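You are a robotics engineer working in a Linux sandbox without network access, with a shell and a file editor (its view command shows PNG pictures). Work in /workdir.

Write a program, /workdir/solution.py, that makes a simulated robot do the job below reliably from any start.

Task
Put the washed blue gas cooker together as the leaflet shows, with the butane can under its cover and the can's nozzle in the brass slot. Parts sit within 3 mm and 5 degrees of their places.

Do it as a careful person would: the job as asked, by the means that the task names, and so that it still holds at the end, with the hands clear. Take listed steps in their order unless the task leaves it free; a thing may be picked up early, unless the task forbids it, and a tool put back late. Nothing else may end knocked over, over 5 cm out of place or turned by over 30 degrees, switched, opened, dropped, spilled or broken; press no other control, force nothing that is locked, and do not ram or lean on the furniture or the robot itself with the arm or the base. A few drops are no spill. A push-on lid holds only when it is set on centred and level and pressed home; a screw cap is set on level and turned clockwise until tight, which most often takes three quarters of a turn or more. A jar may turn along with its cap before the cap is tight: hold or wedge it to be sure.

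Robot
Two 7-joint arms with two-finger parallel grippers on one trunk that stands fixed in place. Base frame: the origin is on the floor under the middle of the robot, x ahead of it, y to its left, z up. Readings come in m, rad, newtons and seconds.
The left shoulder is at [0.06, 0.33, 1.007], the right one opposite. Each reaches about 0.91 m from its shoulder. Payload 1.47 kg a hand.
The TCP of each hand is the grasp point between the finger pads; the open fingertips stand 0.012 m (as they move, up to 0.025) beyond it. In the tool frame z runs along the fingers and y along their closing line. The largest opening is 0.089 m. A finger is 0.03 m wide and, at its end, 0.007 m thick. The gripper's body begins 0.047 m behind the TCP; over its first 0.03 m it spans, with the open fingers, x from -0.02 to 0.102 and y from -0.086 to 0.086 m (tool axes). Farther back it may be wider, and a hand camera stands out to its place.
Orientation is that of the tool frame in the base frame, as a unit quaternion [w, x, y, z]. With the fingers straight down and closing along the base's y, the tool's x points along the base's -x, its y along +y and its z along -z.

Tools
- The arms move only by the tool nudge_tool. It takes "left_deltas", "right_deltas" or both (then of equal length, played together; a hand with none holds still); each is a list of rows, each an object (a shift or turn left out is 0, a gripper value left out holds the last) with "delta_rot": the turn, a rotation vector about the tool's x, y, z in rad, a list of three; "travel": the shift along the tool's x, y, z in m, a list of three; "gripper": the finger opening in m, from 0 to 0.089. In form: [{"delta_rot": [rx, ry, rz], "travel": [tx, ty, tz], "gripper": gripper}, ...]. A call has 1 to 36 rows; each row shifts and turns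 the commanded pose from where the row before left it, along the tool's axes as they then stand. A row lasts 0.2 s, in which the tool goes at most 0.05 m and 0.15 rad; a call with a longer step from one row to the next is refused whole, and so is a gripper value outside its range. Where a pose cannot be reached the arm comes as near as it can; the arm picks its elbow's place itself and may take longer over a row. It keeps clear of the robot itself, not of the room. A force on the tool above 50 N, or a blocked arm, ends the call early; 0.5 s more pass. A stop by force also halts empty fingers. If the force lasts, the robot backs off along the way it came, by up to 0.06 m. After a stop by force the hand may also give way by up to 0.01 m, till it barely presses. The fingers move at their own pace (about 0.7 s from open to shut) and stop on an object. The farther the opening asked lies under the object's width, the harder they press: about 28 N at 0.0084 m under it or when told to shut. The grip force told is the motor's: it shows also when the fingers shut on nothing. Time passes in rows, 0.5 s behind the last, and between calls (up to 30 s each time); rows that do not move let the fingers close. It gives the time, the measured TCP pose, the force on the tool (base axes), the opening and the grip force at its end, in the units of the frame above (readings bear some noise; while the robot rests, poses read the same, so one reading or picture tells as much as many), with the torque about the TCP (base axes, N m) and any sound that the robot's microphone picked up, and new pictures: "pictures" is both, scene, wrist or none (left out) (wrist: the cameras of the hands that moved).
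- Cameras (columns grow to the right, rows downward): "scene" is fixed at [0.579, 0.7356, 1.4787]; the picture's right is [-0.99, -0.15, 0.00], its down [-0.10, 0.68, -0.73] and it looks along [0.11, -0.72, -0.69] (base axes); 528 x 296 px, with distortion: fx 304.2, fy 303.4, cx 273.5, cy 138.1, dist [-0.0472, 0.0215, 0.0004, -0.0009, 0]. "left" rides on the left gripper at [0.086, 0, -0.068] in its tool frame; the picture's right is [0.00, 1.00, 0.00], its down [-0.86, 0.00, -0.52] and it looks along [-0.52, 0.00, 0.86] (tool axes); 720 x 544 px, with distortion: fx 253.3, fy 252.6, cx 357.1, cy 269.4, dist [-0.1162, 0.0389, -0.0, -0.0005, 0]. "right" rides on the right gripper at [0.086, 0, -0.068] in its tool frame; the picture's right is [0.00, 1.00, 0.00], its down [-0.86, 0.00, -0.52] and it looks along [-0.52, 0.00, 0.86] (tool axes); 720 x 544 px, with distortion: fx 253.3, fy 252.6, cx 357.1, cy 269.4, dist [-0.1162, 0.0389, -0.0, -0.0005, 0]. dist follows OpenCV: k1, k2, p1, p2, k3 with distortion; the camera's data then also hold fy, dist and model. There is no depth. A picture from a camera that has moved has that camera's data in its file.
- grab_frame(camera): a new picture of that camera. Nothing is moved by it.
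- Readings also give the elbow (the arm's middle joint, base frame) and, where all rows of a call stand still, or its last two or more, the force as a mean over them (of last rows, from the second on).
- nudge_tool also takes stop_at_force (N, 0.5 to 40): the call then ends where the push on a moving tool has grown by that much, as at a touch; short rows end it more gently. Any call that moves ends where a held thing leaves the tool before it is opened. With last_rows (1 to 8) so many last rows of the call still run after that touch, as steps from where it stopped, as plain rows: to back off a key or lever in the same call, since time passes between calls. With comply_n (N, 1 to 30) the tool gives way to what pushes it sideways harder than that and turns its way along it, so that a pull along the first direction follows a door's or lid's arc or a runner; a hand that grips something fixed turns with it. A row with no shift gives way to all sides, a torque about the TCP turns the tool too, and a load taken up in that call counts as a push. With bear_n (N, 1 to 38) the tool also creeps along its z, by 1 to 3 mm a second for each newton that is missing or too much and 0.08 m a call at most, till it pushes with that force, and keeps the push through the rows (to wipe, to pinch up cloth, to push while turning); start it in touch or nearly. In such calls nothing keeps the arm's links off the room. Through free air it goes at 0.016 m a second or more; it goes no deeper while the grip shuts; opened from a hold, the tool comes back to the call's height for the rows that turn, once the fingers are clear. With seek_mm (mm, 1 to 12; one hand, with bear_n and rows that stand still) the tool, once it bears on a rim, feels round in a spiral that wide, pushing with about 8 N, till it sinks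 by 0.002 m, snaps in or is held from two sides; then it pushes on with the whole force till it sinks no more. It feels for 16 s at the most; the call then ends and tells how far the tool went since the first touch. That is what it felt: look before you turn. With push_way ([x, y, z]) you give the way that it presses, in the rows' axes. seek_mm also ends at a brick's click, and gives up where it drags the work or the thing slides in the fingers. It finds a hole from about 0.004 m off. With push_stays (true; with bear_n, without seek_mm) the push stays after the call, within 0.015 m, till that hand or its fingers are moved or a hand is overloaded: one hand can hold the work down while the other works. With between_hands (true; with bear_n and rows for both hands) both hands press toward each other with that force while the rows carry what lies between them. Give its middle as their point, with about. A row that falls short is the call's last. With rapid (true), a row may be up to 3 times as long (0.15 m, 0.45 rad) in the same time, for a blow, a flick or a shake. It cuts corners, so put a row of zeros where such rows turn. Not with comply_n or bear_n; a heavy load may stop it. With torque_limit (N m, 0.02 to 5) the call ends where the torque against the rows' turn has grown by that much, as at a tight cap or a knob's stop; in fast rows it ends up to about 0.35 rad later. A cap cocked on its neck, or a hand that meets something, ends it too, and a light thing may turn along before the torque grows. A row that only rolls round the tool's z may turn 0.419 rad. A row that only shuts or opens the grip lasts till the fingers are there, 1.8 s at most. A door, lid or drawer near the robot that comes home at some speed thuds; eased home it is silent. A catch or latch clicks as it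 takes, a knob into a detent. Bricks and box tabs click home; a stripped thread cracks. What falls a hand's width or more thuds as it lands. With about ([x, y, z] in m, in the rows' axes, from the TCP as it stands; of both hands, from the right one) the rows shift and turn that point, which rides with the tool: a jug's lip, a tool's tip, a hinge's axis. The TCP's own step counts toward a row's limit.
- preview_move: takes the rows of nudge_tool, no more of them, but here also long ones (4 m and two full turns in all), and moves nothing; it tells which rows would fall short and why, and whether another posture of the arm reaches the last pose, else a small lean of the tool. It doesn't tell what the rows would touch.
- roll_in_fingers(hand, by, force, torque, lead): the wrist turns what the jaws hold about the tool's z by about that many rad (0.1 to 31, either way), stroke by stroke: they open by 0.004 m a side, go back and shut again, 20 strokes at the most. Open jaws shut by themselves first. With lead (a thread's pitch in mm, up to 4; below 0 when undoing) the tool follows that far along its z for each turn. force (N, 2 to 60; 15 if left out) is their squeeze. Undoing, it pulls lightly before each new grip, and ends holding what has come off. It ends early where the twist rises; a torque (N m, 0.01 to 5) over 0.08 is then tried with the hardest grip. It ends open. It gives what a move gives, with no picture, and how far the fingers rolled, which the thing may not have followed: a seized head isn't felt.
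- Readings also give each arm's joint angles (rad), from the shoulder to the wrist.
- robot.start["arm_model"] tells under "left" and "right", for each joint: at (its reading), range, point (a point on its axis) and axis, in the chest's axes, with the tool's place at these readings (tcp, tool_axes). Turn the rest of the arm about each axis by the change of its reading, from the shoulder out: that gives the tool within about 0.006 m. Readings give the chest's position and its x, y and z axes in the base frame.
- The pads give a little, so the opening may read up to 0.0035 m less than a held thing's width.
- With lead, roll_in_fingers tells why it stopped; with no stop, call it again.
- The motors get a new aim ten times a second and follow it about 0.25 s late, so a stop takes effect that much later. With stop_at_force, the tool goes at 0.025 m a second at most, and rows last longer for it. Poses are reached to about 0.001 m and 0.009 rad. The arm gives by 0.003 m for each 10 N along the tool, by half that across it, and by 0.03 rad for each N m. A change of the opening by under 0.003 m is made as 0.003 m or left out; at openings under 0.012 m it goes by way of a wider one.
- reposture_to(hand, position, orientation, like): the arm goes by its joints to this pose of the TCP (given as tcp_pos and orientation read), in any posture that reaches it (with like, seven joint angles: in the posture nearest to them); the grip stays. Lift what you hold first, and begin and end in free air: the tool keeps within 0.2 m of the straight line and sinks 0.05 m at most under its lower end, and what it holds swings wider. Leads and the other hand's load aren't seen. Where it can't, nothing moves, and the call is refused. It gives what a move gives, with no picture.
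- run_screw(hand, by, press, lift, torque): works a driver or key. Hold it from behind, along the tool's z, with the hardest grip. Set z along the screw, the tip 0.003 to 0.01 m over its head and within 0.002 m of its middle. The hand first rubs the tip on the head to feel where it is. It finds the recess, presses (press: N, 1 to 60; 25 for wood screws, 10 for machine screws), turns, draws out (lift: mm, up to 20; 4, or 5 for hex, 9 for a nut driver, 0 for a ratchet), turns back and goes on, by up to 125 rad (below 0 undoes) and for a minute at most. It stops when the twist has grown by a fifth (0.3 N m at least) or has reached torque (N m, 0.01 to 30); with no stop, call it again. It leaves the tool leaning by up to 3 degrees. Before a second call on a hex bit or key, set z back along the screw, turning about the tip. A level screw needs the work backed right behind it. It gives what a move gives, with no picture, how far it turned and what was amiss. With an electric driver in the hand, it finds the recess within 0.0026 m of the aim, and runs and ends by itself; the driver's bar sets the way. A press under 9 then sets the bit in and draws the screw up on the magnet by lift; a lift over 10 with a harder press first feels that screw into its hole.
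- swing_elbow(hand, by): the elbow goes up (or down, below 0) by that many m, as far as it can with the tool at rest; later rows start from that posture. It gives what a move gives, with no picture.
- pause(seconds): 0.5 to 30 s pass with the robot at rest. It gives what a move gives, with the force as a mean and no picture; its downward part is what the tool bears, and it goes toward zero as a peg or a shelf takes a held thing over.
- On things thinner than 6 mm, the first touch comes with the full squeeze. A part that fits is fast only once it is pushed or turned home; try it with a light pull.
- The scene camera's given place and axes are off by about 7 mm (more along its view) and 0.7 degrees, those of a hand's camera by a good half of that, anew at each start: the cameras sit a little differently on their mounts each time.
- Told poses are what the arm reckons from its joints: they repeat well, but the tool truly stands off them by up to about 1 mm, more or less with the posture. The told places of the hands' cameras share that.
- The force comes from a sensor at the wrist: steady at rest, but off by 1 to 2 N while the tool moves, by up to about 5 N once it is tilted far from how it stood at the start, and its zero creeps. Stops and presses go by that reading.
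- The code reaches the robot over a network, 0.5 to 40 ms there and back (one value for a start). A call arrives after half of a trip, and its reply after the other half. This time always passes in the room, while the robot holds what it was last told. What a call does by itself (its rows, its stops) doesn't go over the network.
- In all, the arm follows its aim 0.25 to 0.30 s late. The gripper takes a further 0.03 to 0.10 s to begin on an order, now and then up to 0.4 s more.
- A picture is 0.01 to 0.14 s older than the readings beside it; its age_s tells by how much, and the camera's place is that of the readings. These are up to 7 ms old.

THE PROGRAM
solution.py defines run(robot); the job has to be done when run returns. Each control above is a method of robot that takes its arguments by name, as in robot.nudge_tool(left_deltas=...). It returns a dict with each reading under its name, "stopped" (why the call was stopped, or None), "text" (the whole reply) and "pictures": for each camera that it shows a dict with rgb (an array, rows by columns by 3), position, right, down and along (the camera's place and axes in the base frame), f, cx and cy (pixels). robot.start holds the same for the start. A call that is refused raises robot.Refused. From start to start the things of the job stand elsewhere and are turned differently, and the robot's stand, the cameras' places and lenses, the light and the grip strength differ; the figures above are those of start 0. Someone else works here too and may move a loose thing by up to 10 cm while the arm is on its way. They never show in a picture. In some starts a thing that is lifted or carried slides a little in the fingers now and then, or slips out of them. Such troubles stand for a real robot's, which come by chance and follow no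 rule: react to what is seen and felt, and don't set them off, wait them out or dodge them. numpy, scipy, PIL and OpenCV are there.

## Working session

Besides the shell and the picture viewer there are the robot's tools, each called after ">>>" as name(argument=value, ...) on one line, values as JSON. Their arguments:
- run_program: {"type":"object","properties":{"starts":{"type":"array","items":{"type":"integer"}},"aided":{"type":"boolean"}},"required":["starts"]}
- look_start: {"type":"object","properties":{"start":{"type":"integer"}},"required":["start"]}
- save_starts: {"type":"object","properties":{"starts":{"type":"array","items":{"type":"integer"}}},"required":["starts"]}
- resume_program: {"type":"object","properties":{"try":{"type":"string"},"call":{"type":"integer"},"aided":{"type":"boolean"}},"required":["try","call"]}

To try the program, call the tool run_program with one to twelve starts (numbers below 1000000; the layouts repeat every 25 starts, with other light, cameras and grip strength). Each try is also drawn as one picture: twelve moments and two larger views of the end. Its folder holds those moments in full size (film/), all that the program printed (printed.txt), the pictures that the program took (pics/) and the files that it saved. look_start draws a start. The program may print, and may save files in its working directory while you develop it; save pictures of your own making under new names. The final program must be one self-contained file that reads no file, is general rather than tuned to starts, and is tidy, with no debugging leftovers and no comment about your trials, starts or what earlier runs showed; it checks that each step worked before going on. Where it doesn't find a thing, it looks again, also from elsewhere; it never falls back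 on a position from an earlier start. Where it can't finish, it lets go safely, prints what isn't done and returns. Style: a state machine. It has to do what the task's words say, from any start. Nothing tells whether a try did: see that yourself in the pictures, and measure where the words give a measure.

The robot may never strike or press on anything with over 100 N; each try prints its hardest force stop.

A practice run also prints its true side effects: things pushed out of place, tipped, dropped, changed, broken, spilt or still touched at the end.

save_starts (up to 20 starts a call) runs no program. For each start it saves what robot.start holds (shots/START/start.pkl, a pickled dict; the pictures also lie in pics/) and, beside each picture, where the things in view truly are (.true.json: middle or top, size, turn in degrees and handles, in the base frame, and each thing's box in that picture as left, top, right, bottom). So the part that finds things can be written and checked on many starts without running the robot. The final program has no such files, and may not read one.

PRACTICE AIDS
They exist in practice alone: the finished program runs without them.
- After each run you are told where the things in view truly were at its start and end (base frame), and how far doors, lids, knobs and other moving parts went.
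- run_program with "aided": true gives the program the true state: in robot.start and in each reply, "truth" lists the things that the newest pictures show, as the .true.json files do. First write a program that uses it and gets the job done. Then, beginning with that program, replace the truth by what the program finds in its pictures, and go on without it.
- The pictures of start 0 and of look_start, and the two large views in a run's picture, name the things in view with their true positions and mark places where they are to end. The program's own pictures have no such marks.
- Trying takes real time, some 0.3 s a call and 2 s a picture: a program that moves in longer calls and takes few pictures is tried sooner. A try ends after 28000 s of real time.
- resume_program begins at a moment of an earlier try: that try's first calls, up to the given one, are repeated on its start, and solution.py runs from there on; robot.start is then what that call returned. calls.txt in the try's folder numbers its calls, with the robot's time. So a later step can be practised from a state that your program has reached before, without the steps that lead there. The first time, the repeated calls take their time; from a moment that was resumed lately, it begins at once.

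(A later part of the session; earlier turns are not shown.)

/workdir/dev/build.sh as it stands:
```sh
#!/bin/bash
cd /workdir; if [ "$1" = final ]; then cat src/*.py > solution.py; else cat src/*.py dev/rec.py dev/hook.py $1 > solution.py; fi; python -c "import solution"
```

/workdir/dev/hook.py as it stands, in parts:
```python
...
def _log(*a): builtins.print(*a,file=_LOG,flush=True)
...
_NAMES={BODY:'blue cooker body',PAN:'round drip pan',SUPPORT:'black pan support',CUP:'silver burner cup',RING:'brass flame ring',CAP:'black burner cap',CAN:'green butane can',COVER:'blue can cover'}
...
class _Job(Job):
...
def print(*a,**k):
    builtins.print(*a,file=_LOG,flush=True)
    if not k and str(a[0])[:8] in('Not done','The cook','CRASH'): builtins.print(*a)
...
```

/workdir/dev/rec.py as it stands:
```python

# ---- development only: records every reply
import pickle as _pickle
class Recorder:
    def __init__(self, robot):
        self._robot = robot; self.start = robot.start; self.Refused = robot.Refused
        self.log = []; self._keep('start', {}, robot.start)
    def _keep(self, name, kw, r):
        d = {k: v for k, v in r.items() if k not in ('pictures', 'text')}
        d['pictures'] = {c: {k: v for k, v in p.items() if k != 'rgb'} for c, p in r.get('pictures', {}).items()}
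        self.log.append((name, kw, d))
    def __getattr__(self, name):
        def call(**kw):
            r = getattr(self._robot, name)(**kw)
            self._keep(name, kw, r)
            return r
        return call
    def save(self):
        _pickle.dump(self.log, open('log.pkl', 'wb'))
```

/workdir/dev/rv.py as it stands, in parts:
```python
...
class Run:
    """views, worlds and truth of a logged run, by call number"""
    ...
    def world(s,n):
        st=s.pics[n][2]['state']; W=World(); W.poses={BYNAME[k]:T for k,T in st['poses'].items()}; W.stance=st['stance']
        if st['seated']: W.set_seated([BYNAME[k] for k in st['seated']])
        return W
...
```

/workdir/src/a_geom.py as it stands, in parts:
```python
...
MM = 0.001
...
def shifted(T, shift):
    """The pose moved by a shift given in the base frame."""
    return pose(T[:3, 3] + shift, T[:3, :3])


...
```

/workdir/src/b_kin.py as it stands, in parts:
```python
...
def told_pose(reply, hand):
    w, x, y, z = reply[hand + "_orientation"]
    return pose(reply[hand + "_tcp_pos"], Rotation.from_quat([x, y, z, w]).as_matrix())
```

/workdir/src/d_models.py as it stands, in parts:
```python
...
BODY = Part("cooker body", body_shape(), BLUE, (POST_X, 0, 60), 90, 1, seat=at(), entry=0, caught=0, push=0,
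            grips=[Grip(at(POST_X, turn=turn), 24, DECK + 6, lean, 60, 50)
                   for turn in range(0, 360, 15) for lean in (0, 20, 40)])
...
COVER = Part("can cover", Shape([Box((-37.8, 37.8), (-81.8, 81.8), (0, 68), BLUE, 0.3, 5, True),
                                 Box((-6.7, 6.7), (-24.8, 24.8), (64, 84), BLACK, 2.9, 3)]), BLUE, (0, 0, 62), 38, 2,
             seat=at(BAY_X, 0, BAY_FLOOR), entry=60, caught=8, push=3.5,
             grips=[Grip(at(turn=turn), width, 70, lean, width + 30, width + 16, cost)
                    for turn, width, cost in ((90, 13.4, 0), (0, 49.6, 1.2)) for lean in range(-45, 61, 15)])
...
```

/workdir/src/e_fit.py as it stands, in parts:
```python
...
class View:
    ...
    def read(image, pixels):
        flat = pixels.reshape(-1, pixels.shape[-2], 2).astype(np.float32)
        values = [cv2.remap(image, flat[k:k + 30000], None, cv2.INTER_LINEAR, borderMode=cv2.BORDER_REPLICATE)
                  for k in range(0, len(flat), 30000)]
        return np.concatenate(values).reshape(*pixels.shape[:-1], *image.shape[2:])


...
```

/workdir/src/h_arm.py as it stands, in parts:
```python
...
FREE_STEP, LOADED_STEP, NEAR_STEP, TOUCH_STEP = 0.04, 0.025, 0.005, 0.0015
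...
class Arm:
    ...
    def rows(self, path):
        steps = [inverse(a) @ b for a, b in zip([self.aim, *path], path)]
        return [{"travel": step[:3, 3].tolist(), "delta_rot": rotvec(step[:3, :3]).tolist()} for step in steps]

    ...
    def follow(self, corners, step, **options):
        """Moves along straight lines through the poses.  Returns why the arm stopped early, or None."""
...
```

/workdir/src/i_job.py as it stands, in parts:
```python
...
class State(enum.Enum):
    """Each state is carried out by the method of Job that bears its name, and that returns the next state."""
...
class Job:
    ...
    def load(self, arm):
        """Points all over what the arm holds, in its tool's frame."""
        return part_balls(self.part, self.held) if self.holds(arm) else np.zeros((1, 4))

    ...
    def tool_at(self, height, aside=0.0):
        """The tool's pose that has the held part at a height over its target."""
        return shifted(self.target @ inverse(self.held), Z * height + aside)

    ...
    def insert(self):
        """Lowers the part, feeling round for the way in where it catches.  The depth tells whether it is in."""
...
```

```bash
cd /workdir; cat > dev/cv.py <<'E'
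exec(open('dev/rv.py').read())
import re
# touches during insertions: offset from the final place, force and torque changes, in the body's axes
name=sys.argv[1]
for d in sys.argv[2:]:
    R=Run(d); L=R.log; ms=R.marks; part=None; rows=[]; fin=None
    for k,(n,st,rest) in enumerate(ms):
        if st=='APPROACH': part=rest; h='left' if ' left' in rest else 'right'
        if st=='INSERT' and name in part and 'False' in part:
            end=ms[k+1][0]; rest0=None
            for i in range(n+1,end+1):
                nm,kw,r=L[i]
                if h+'_mean force' in r:
                    if rest0 is None: rest0=r
                    else: rows.append((i,np.array(r[h+'_tcp_pos']),np.array(r[h+'_mean force'])-rest0[h+'_mean force'],np.array(r[h+'_ft_torque'])-rest0[h+'_ft_torque'],told_pose(r,h)))
            fin=np.array(L[end][2][h+'_tcp_pos']); B=R.world(max(m for m in R.pics if m<=n)).poses[BODY][:3,:3]
    for i,p,F,Tq,T in rows:
        F,Tq=B.T@F,B.T@Tq
        print(d[-7:],i,'off',(B.T@(p-fin)/MM).round(1),'F',F.round(1),'Tq',Tq.round(2),'at',(np.array([-Tq[1],Tq[0]])/max(F[2],0.3)/MM).round(0),'close',(B.T@T[:3,1]).round(1))
E
python dev/cv.py cover runs/016_start{48,52} runs/024_start{55,46,47,53}; python - <<'E'
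import pickle
L=pickle.load(open('/workdir/runs/024_start47/log.pkl','rb'))
print([k for k in L[-1][2] if k!='truth']); print([ [k for k in l[2] if 'mean' in k] for l in L[230:240]])
E
```

```text
start48 230 off [ 0.1  3.5 43.6] F [-0.1 -0.1  0.2] Tq [ 0.02 -0.05  0.  ] at [167.  66.] close [ 1.  0. -0.]
start48 233 off [-0.2  4.2 43.9] F [-0.1 -0.2  0.1] Tq [ 0.    0.01 -0.  ] at [-33.   0.] close [ 1. -0. -0.]
start48 236 off [ 0.   3.3 44. ] F [-0.  -0.3  1.3] Tq [-0.13 -0.03  0.01] at [  23. -101.] close [1. 0. 0.]
start48 239 off [ 0.9  4.5 43.9] F [-0.1 -0.3  0.1] Tq [ 0.07 -0.04  0.  ] at [134. 233.] close [1. 0. 0.]
start48 242 off [-1.3  4.1 43.9] F [-0.1 -0.2  0.2] Tq [ 0.07 -0.    0.01] at [  0. 233.] close [1. 0. 0.]
start48 245 off [ 0.4  2.1 43.3] F [ 0.1 -0.2  0. ] Tq [-0.03 -0.01 -0.01] at [  33. -100.] close [ 1. -0. -0.]
start48 248 off [ 0.4  5.6 43.2] F [-0.2 -0.1  0.5] Tq [ 0.06 -0.04 -0.01] at [ 89. 133.] close [ 1. -0. -0.]
start48 251 off [-1.5  2.8 42.8] F [ 0.2 -0.1  0.9] Tq [-0.01 -0.03  0.01] at [ 32. -11.] close [ 1. -0. -0.]
start48 279 off [-0.2  2.5 43.6] F [ 0.2 -0.   1.5] Tq [-0.12  0.03 -0.01] at [-21. -82.] close [ 1. -0. -0.]
start48 282 off [ 0.   3.  43.8] F [-0.  -0.  -0.1] Tq [ 0.    0.01 -0.01] at [-33.   0.] close [ 1. -0. -0.]
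start48 285 off [ 0.4  1.8 43.7] F [-0.   0.3  0.6] Tq [-0.09  0.01 -0.01] at [ -18. -155.] close [ 1. -0. -0.]
start48 288 off [ 0.8  4.  43.2] F [-0.1 -0.   0.5] Tq [-0.04 -0.01 -0.02] at [ 20. -82.] close [ 1.  0. -0.]
start48 291 off [-1.8  2.5 43.5] F [0.1 0.3 0. ] Tq [-0.06  0.01 -0.01] at [ -34. -200.] close [ 1. -0. -0.]
start48 294 off [ 2.3  1.9 43.2] F [-0.1  0.5  1.3] Tq [-0.07  0.02 -0.  ] at [-15. -52.] close [ 1. -0. -0.]
start48 297 off [-0.9  4.5 43.4] F [ 0.   0.2 -0.1] Tq [-0.09  0.    0.  ] at [  -1. -300.] close [ 1. -0. -0.]
start48 300 off [-1.6  1.  43.1] F [0.2 0.5 0.9] Tq [-0.04  0.03 -0.01] at [-34. -45.] close [ 1. -0. -0.]
start48 309 off [ 0.2  3.1 43.1] F [ 0.1 -0.7  0.4] Tq [-0.01  0.06  0.01] at [-139.  -23.] close [ 1. -0. -0.]
start48 312 off [ 0.2  3.3 43.6] F [ 0.1 -0.4  0.1] Tq [ 0.04  0.07 -0.  ] at [-233.  134.] close [ 1. -0. -0.]
start48 315 off [ 0.7  2.  42.7] F [0.1 0.2 1.8] Tq [-0.12  0.02 -0.  ] at [-11. -66.] close [ 1. -0. -0.]
start48 318 off [ 0.4  4.3 43.5] F [-0.  -0.4  0.2] Tq [ 0.09 -0.   -0.  ] at [  1. 300.] close [ 1. -0. -0.]
start48 321 off [-2.3  1.9 42.8] F [ 0.3 -0.5  1.1] Tq [-0.15  0.05 -0.  ] at [ -46. -137.] close [ 1. -0. -0.]
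start48 324 off [ 2.7  1.6 43.4] F [ 0.  -0.1 -0. ] Tq [-0.05  0.    0.  ] at [  -0. -167.] close [1. 0. 0.]
start48 327 off [-1.2  5.8 43.3] F [ 0.2 -0.1  0.8] Tq [-0.05  0.05 -0.  ] at [-67. -67.] close [ 1. -0. -0.]
start52 224 off [ 1.6  1.1 43.5] F [-0.   0.3  1.3] Tq [-0.06  0.   -0.01] at [ -3. -48.] close [ 1. -0.  0.]
start52 227 off [ 0.9  0.8 44.3] F [-0.  -0.1  1.3] Tq [-0.11 -0.03 -0.01] at [ 24. -80.] close [ 1. -0.  0.]
start52 230 off [-0.2  0.7 44.4] F [ 0.1 -0.2  0.2] Tq [-0.03 -0.   -0.01] at [  12. -100.] close [ 1. -0.  0.]
start52 233 off [ 1.7  0.4 44. ] F [-0.   0.3  1.8] Tq [-0.14 -0.05  0.  ] at [ 30. -75.] close [1. 0. 0.]
start52 236 off [ 1.1  1.5 43.9] F [-0.   0.2  1.1] Tq [-0.04 -0.01  0.  ] at [ 13. -35.] close [ 1. -0.  0.]
start55 276 off [-0.9  3.1 44.8] F [-0.1  0.2  0. ] Tq [-0.05 -0.02 -0.01] at [  67. -167.] close [1. 0. 0.]
start55 279 off [-1.3  2.5 45.7] F [ 0.  -0.   0.1] Tq [-0.    0.01 -0.  ] at [-33.  -0.] close [1. 0. 0.]
start55 282 off [-1.2  2.7 46. ] F [-0.1  0.1  0.1] Tq [-0.02 -0.02  0.  ] at [ 67. -67.] close [1. 0. 0.]
start55 285 off [ 0.4  3.3 45.1] F [0.1 0.3 0.9] Tq [-0.09 -0.    0.01] at [   0. -103.] close [1. 0. 0.]
start55 288 off [-3.   3.1 45. ] F [0.  0.2 0.9] Tq [-0.08 -0.   -0.01] at [  0. -91.] close [1. 0. 0.]
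start55 291 off [-0.6  1.1 44.7] F [-0.   0.1  0.2] Tq [-0.03  0.01 -0.01] at [ -33. -100.] close [1. 0. 0.]
start55 294 off [-0.1  4.8 44.4] F [0.2 0.3 0.1] Tq [-0.05  0.03 -0.01] at [-100. -167.] close [1. 0. 0.]
start55 297 off [-2.2  1.4 44.2] F [ 0.1  0.1 -0. ] Tq [-0.04  0.02  0.  ] at [ -67. -133.] close [1. 0. 0.]
start55 322 off [-0.8  1.9 45.2] F [0.1 0.1 0.1] Tq [-0.01  0.03 -0.  ] at [-100.  -33.] close [ 1. -0.  0.]
start55 325 off [-1.3  1.1 43.9] F [ 0.2 -0.8  0.1] Tq [-0.05  0.02 -0.01] at [ -67. -167.] close [ 1. -0. -0.]
start55 328 off [-0.8  0.8 44.9] F [0.2 0.  0. ] Tq [-0.    0.05 -0.  ] at [-167.   -0.] close [ 1. -0.  0.]
start55 331 off [ 0.1  2.1 44.2] F [0.  0.1 0. ] Tq [-0.01  0.02 -0.  ] at [-67. -33.] close [1. 0. 0.]
start55 334 off [-2.6  1.9 44. ] F [0.1 0.1 0.4] Tq [-0.07  0.02  0.  ] at [ -50. -175.] close [ 1. -0.  0.]
start46 256 off [-0.9  1.3 42. ] F [-0.  -0.1  1.4] Tq [-0.11  0.05 -0.01] at [-34. -77.] close [ 1. -0. -0.]
start46 259 off [-0.5  1.5 43. ] F [ 0.2  0.  -0.1] Tq [ 0.03  0.02 -0.  ] at [-68.  99.] close [1. 0. 0.]
start46 262 off [-1.1  0.7 42. ] F [0.2 0.  0. ] Tq [ 0.01  0.02 -0.  ] at [-67.  33.] close [ 1. -0. -0.]
start46 265 off [-0.3  2.  42.3] F [ 0.2 -0.   0.9] Tq [-0.06  0.06 -0.  ] at [-64. -65.] close [1. 0. 0.]
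start46 268 off [-1.2  2.  42.4] F [ 0.2  0.1 -0.1] Tq [-0.    0.03 -0.  ] at [-100.   -1.] close [1. 0. 0.]
start46 271 off [ 0.   0.1 41.1] F [ 0.2 -0.7 -0.3] Tq [-0.06  0.05 -0.02] at [-165. -201.] close [1. 0. 0.]
start47 239 off [ 0.2  0.4 44.5] F [-0.  -0.   0.8] Tq [-0.07 -0.03  0.02] at [ 39. -92.] close [ 1. -0. -0.]
start47 242 off [-0.1 -0.7 44.8] F [ 0.1 -0.1 -0.2] Tq [ 0.05  0.05 -0.  ] at [-167.  167.] close [ 1. -0.  0.]
start53 313 off [ 0.2  0.3 39.6] F [0.  0.2 0. ] Tq [-0.07  0.01  0.  ] at [ -30. -234.] close [ 1. -0.  0.]
start53 316 off [-0.   0.7 39.8] F [0.2 0.1 1.3] Tq [-0.19 -0.03  0.  ] at [  24. -140.] close [ 1.  0. -0.]
['stopped', 'every row is in reach', 'pictures']
[[], [], [], ['left_mean force', 'right_mean force'], [], ['left_mean force', 'right_mean force'], [], ['left_mean force', 'right_mean force'], [], ['left_mean force', 'right_mean force']]
```

```bash
cd /workdir; for d in runs/016_start{48,52,49,56} runs/024_start{55,46,47,53}; do awk '/APPROACH can cover/{f=1} f&&/ALIGN/{g=1;next} g&&/held|cooker/{print} /INSERT/{g=0}' $d/dev.log | head -2 | cut -c1-130; done
```

```text
   held m0.65 s136 change[ 0.  -0.1 -0.3][ 0.  -0.3  0.2] err[-1.7  0.8  0.9] yaw-0.3 tilt0.6/2
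   cooker sc0.81 s544 moved[ 0.1  0.3 -0.1] err[0.2 1.3 0.4] yaw0.1 tilt0.0/0
   held m0.58 s138 change[-0.1 -0.   0. ][ 0.  -0.1 -0. ] err[-0.  -0.6  0.4] yaw-0.1 tilt1.9/2
   cooker sc0.67 s548 moved[-0.2 -0.1 -0. ] err[ 0.1 -0.8  0.4] yaw-0.1 tilt2.2/2
   held m0.66 s138 change[0. 0. 0.][-0.  0. -0.] err[-0.1  0.7  1. ] yaw-0.0 tilt0.2/0
   cooker sc0.76 s526 moved[-0.4  0.1  0.1] err[-0.9  0.5  0.5] yaw-0.1 tilt0.0/0
   held m0.77 s92 change[-0.5 -0.  -0.2][-0.  -0.5  0. ] err[-0.  -0.7  0.5] yaw-0.1 tilt0.4/1
   cooker sc0.59 s32 moved[-0.1 -0.2 -0.1] err[-0.9  0.1  0.5] yaw-0.1 tilt0.0/0
   held m0.66 s138 change[-3.8  0.  -0.4][-0.  -2.6  0.1] err[-1.7 -0.2  1.4] yaw-0.1 tilt2.4/0
   cooker sc0.77 s588 moved[-0.1  0.2 -0.1] err[ 0.1 -0.3  0.4] yaw-0.0 tilt0.0/0
   held m0.65 s136 change[ 0.  -0.1 -0.6][-0. -0.  0.] err[-1.7  0.3  0.9] yaw0.3 tilt0.2/2
   cooker sc0.74 s550 moved[-0.1 -0.2 -0.1] err[-0.  -0.2  0.2] yaw0.5 tilt0.0/0
   held m0.70 s136 change[-0.  -0.1  0.2][0.1 0.  0. ] err[-1.2  0.4 -0.1] yaw0.1 tilt0.1/1
   cooker sc0.80 s556 moved[-0.1 -0.2 -0. ] err[-0.1 -0.3  0.1] yaw0.0 tilt0.0/0
   held m0.69 s136 change[ 0.  -0.   0.1][0. 0. 0.] err[-0.7  0.2  0.7] yaw0.3 tilt0.2/1
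   cooker sc0.82 s556 moved[-0.3 -0.2 -0.2] err[ 0.3 -1.   0.3] yaw0.2 tilt0.0/0
```

```bash
cd /workdir; cat > dev/exp_cover.py <<'E'

def _insert(self):
    if self.part is not COVER or self.task.spot is not None: return Job.insert(self)
    s=Job.insert(self)
    if s is not State.RELEASE: return s
    arm=self.arm; B=self.world.poses[BODY][:3,:3]
    def settle():
        arm.follow([shifted(arm.aim,-Z*0.012)],TOUCH_STEP,stop_at_force=12); arm.rest()
    settle(); home=shifted(self.tool_at(0),(arm.pose-self.tool_at(0))[:3,3])
    for push in (3.5,7,11):
        for dx,dy in ((0,2.5),(0,-2.5),(0,4.5),(0,-4.5),(2.5,0),(-3.5,2)):
            d=B@np.array([dx,dy,0])*MM
            arm.follow([shifted(home,Z*0.055),shifted(home,Z*0.055+d)],NEAR_STEP,stop_at_force=15)
            arm.follow([shifted(home,Z*0.05+d)],NEAR_STEP)
            arm.follow([shifted(home,-Z*0.003+d)],TOUCH_STEP,stop_at_force=push); arm.rest()
            h=(arm.pose-home)[2,3]/MM
            r=arm.robot.nudge_tool(**{arm.hand+'_deltas':[{}]*2},pictures='wrist')
            _log(f'EXP push{push} d({dx},{dy}) height {h:.1f} F{B.T@arm.force} T{B.T@np.array(r[arm.hand+"_ft_torque"])*10} tilt',_TRUTH.get(_NAMES[COVER],{}).get('tilt'),_TRUTH.get(_NAMES[BODY]))
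            if h>10:
                arm.follow([shifted(arm.aim,Z*0.006),shifted(home,Z*0.052)],NEAR_STEP)
            else: arm.follow([shifted(home,Z*(h*MM+0.004))],NEAR_STEP)
            arm.follow([shifted(home,-Z*0.004)],TOUCH_STEP,stop_at_force=12); arm.rest()
            _log(f'   reset height {(arm.pose-home)[2,3]/MM:.1f}')
    return State.RELEASE
_Job.insert=_insert
E
dev/build.sh dev/exp_cover.py
```

```text
(no output)
```

>>> run_program(starts=[49], aided=true)

```text
start 49: the program ran to its end; ended at 922 s after 467 calls; force stops 0; side effects: none; picture: runs/025_start49/film.png
truly, at the start (base frame, m): blue cooker body middle [0.651, -0.06, 0.793], turned -90.0 degrees; round drip pan middle [0.735, 0.175, 0.76], turned -90.0 degrees; black pan support middle [0.73, -0.295, 0.78], turned -90.0 degrees; silver burner cup middle [0.501, 0.193, 0.764], turned 140.0 degrees; brass flame ring middle [0.532, 0.356, 0.76], turned 82.0 degrees; black burner cap middle [0.637, 0.34, 0.759], turned 23.0 degrees; green butane can middle [0.562, -0.279, 0.82], turned -49.0 degrees; blue can cover middle [0.531, -0.437, 0.794], turned 8.0 degrees
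truly, at the end (base frame, m): blue cooker body middle [0.65, -0.06, 0.793], turned -90.0 degrees; round drip pan middle [0.66, -0.018, 0.826], turned -97.0 degrees; black pan support middle [0.66, -0.018, 0.849], turned -90.0 degrees; silver burner cup middle [0.66, -0.018, 0.833], turned 147.0 degrees; brass flame ring middle [0.66, -0.018, 0.847], turned -168.0 degrees; black burner cap middle [0.661, -0.018, 0.857], turned 149.0 degrees; blue can cover middle [0.66, -0.147, 0.82], turned 90.0 degrees
The cooker is put together.
```

```bash
cd /workdir; d=$(ls -d runs/*_start49 | tail -1); grep -E "EXP|reset" $d/dev.log | sed -E "s/\{'name.*'centre': (\[[^]]*\]).*'yaw': ([-0-9.]+).*/\1 \2/" | paste - - | cut -c1-170
```

```text
EXP push3.5 d(0,2.5) height 0.2 F[ 0.2 -0.9 -0.1] T[ 1.3 -0.2 -0.3] tilt 0 [0.651, -0.06, 0.793] -90.0	   reset height -0.1
EXP push3.5 d(0,-2.5) height 40.0 F[ 0.4 -0.3 -0.3] T[ 1.2  0.3 -0.1] tilt 0 [0.651, -0.06, 0.793] -90.0	   reset height -0.3
EXP push3.5 d(0,4.5) height 44.6 F[-0.2 -0.3 -1.5] T[-0.1 -0.   0.2] tilt 0 [0.651, -0.06, 0.793] -90.0	   reset height -0.2
EXP push3.5 d(0,-4.5) height 39.8 F[ 0.3 -0.5 -1.4] T[1.4 0.6 0.2] tilt 0 [0.651, -0.06, 0.793] -90.0	   reset height -0.2
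EXP push3.5 d(2.5,0) height 0.3 F[-2.3 -0.6 -2.7] T[1. 1. 0.] tilt 0 [0.651, -0.06, 0.793] -90.0	   reset height -0.2
EXP push3.5 d(-3.5,2) height 43.6 F[ 0.2 -0.7 -1.9] T[ 1.1  0.2 -0.1] tilt 0 [0.651, -0.06, 0.793] -90.0	   reset height -0.4
EXP push7 d(0,2.5) height 42.6 F[-0.2 -0.4 -1.7] T[ 0.5 -0.7  0. ] tilt 1 [0.651, -0.06, 0.793] -90.0	   reset height -0.5
EXP push7 d(0,-2.5) height 39.6 F[-0.  -0.4 -0.4] T[ 2.  -0.2  0.2] tilt 0 [0.651, -0.06, 0.793] -90.0	   reset height -0.4
EXP push7 d(0,4.5) height 43.7 F[ 0.  -0.5 -1.2] T[ 0.2  0.5 -0.1] tilt 0 [0.651, -0.06, 0.793] -90.0	   reset height -0.5
EXP push7 d(0,-4.5) height 39.0 F[ 0.3 -0.1  1. ] T[ 4.1  1.4 -0.2] tilt 0 [0.651, -0.06, 0.793] -90.0	   reset height -0.4
EXP push7 d(2.5,0) height -0.2 F[-2.6 -2.   3.2] T[-0.5 -0.  -0.3] tilt 0 [0.651, -0.06, 0.793] -90.0	   reset height -0.4
EXP push7 d(-3.5,2) height 42.6 F[-0.1 -1.5 -2.1] T[-0.2 -0.2 -0.4] tilt 0 [0.651, -0.06, 0.793] -90.0	   reset height -0.5
EXP push11 d(0,2.5) height 40.8 F[ 0.2 -0.6 -1.6] T[1.1 0.4 0. ] tilt 1 [0.651, -0.06, 0.793] -90.0	   reset height -0.4
EXP push11 d(0,-2.5) height -0.7 F[1.1 2.1 3.2] T[ 6.  -0.9 -0.9] tilt 0 [0.651, -0.06, 0.793] -90.0	   reset height -0.7
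EXP push11 d(0,4.5) height 42.4 F[ 0.4 -0.6 -1.8] T[ 1.   0.3 -0.1] tilt 1 [0.651, -0.06, 0.793] -90.0	   reset height -0.5
EXP push11 d(0,-4.5) height 37.5 F[ 0.3  4.5 -2.7] T[5.1 0.2 0.5] tilt 1 [0.651, -0.06, 0.793] -90.0	   reset height -0.5
EXP push11 d(2.5,0) height -0.5 F[-2.9 -0.3  3.3] T[-1.   0.1 -0.5] tilt 0 [0.65, -0.06, 0.793] -90.0	   reset height -0.4
EXP push11 d(-3.5,2) height 41.1 F[ 0.1 -1.9 -2. ] T[ 1.  -0.6 -0.1] tilt 1 [0.65, -0.06, 0.793] -90.0	   reset height -0.5
```

```bash
cd /workdir && wc -l src/*.py && cat dev/build.sh && cat src/a_geom.py src/b_kin.py
```

```text
   108 src/a_geom.py
    89 src/b_kin.py
   175 src/c_shapes.py
   186 src/d_models.py
   252 src/e_fit.py
   281 src/f_find.py
   379 src/g_plan.py
   100 src/h_arm.py
   524 src/i_job.py
  2094 total
#!/bin/bash
cd /workdir; if [ "$1" = final ]; then cat src/*.py > solution.py; else cat src/*.py dev/rec.py dev/hook.py $1 > solution.py; fi; python -c "import solution"
"""Assembles the blue gas cooker as its leaflet shows.

The hand cameras find each part by fitting an edge model of it to their pictures.  A planner picks a hand
and a grasp that suit both the place where the part lies and its seat on the cooker.  A state machine
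takes the parts through look, grasp, carry, align, seat, release and check, in the leaflet's order.
All lengths are in metres, angles in radians, and poses are 4 x 4 matrices in the base frame.
"""
import collections
import contextlib
import copy
import enum
import functools
import itertools
import math

import cv2
import numpy as np
from scipy import ndimage
from scipy.spatial.transform import Rotation

# ---------------------------------------------------------------------------------------------- geometry

X, Y, Z = np.eye(3)
MM = 0.001
DEG = math.pi / 180


def unit(v):
    v = np.asarray(v, float)
    return v / np.maximum(np.linalg.norm(v, axis=-1, keepdims=True), 1e-12)


def rot(vector):
    """The rotation matrix of a rotation vector."""
    return Rotation.from_rotvec(vector).as_matrix()


def rotvec(matrix):
    return Rotation.from_matrix(matrix).as_rotvec()


def pose(position=(0, 0, 0), rotation=None):
    T = np.eye(4)
    T[:3, 3] = position
    if rotation is not None:
        T[:3, :3] = rotation
    return T


def inverse(T):
    return pose(-T[:3, :3].T @ T[:3, 3], T[:3, :3].T)


def apply(T, points):
    return np.asarray(points) @ T[:3, :3].T + T[:3, 3]


def shifted(T, shift):
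    """The pose moved by a shift given in the base frame."""
    return pose(T[:3, 3] + shift, T[:3, :3])


def turn_z(angle):
    return pose(rotation=rot(Z * angle))


def swing(a, b):
    """The rotation vector of the least turn that takes direction a to direction b."""
    axis = np.cross(a, b)
    if np.linalg.norm(axis) < 1e-9:
        axis = np.cross(a, X if abs(a[0]) < 0.9 else Y)
    return unit(axis) * angle_between(a, b)


def angle_between(a, b):
    return math.atan2(np.linalg.norm(np.cross(a, b)), np.dot(a, b))


def wrap(angle, period=2 * math.pi):
    return (angle + period / 2) % period - period / 2


def heading(T):
    return math.atan2(T[1, 0], T[0, 0])


def gap(A, B):
    """The distance and the angle between two poses."""
    return np.linalg.norm(A[:3, 3] - B[:3, 3]), np.linalg.norm(rotvec(A[:3, :3].T @ B[:3, :3]))


def nudged(T, step):
    """The pose after a small shift and a small turn about its own origin, both along the base's axes."""
    return pose(T[:3, 3] + step[:3], rot(step[3:]) @ T[:3, :3])


def offset_from(T, reference):
    return np.r_[T[:3, 3] - reference[:3, 3], rotvec(T[:3, :3] @ reference[:3, :3].T)]


def line(start, end, step):
    """Evenly spaced poses from start (left out) to end."""
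    change = offset_from(end, start)
    count = math.ceil(max(1, np.linalg.norm(change[:3]) / step, np.linalg.norm(change[3:]) / min(0.14, 8 * step)))
    return [nudged(start, change * k / count) for k in range(1, count + 1)]


FINGERS_DOWN = np.diag([-1.0, 1.0, -1.0])

# -------------------------------------------------------------------------------------------- kinematics


class Chain:
    """One arm's joints, with forward and inverse kinematics for many poses at a time."""

    def __init__(self, start, hand):
        model = start["arm_model"][hand]
        chest = pose(start["chest position"], np.array(start["chest axes"]).T)
        self.zero = np.array(model["at"])
        self.low, self.high = np.array(model["range"]).T
        self.axes = unit(np.array(model["axis"]) @ chest[:3, :3].T)
        self.points = apply(chest, model["point"])
        self.tool = pose(apply(chest, model["tcp"]), told_pose(start, hand)[:3, :3])
        self.shoulder = self.points[0]
        self.skews = np.array([np.cross(np.eye(3), a) for a in self.axes])

    def forward(self, q):
        """Tool rotations and positions, and each joint's axis and point, for rows of joint angles."""
        R, t = np.tile(np.eye(3), (len(q), 1, 1)), np.zeros((len(q), 3))
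        axes, points = [], []
        for j, K in enumerate(self.skews):
            axes.append(R @ self.axes[j])
            points.append(R @ self.points[j] + t)
            d = (q[:, j] - self.zero[j])[:, None, None]
            R = R @ (np.eye(3) + np.sin(d) * K + (1 - np.cos(d)) * (K @ K))
            t = points[-1] - R @ self.points[j]
        return R @ self.tool[:3, :3], R @ self.tool[:3, 3] + t, np.stack(axes, 1), np.stack(points, 1)

    def solve(self, targets, seeds, rounds=40, settle=0.25):
        """Damped least squares from the seeds; the spare joint settles toward an upright elbow."""
        targets = np.asarray(targets)
        q = np.array(np.broadcast_to(seeds, (len(targets), 7)), float)
        low, high = self.low + 0.04, self.high - 0.04
        high[3] = 2.75
        for k in range(rounds + 1):
            R, p, axes, points = self.forward(q)
            error = np.hstack([targets[:, :3, 3] - p, 0.2 * rotvec(targets[:, :3, :3] @ R.transpose(0, 2, 1))])
            if k == rounds:
                break
            J = np.concatenate([np.cross(axes, p[:, None] - points), 0.2 * axes], 2).transpose(0, 2, 1)
            damping = 1e-5 + 0.05 * (error ** 2).sum(1)[:, None, None]
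            Jinv = np.linalg.solve(J @ J.transpose(0, 2, 1) + damping * np.eye(6), J).transpose(0, 2, 1)
            wish = 3 * (np.maximum(low + 0.3 - q, 0) - np.maximum(q - high + 0.3, 0))
            wish[:, 2] -= 0.7 * q[:, 2]
            wish *= settle if k < rounds - 5 else 0
            step = wish + (Jinv @ (error[:, :, None] - J @ wish[:, :, None]))[:, :, 0]
            step /= np.maximum(1, np.abs(step).max(1, keepdims=True) / 0.4)
            q = np.clip(q + step, low, high)
        return q, np.linalg.norm(error, axis=1) < 0.5 * MM

    def strain(self, q):
        """How awkward postures are: near a joint's end, stretched out, folded up, or with a low or twisted elbow."""
        points = self.forward(q)[3]
        room = np.minimum(q - self.low, self.high - q)
        return (np.maximum(0.35 - room, 0).sum(1) * 4 + np.maximum(1.1 - q[:, 3], 0) ** 2 * 12
                + np.maximum(q[:, 3] - 2.55, 0) * 4 + np.maximum(0.25 - np.abs(q[:, 5]), 0) * 2
                + np.maximum(self.shoulder[2] + 0.05 - points[:, 3, 2], 0) * 10
                + 0.1 * np.abs(q[:, 2]) + np.maximum(np.abs(q[:, 2]) - 1.2, 0) * 3)

    def postures(self, targets):
        """The least strained posture for each pose, and its strain (infinite where out of reach)."""
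        targets = np.asarray(targets)
        way = targets[:, :3, 3] - self.shoulder
        seeds = np.tile([0.0, 0.3, 0.0, 1.6, 0.0, 1.3, 0.0], (len(targets), 1))
        straight = self.forward(seeds[:1])[1][0] - self.shoulder
        seeds[:, 0] = wrap(np.arctan2(way[:, 1], way[:, 0]) - math.atan2(straight[1], straight[0])) * self.axes[0, 2]
        R, _, axes, _ = self.forward(seeds)
        local = R.transpose(0, 2, 1) @ targets[:, :3, :3]
        roll = np.arctan2(local[:, 1, 0] - local[:, 0, 1], local[:, 0, 0] + local[:, 1, 1])
        seeds[:, 6] = roll * np.sign((axes[:, 6] * R[:, :, 2]).sum(1))
        other = seeds.copy()
        other[:, 6] -= np.sign(seeds[:, 6]) * 2 * math.pi
        near_end = np.abs(seeds[:, 6]) > 2.2
        q, ok = self.solve(targets, np.clip(seeds, self.low, self.high))
        strain = np.where(ok, self.strain(q), np.inf)
        if near_end.any():
            q2, ok2 = self.solve(targets[near_end], np.clip(other[near_end], self.low, self.high))
            strain2 = np.where(ok2, self.strain(q2), np.inf)
            better = strain2 < strain[near_end]
            index = np.flatnonzero(near_end)[better]
            q[index], strain[index] = q2[better], strain2[better]
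        return q, strain


def told_pose(reply, hand):
    w, x, y, z = reply[hand + "_orientation"]
    return pose(reply[hand + "_tcp_pos"], Rotation.from_quat([x, y, z, w]).as_matrix())
```

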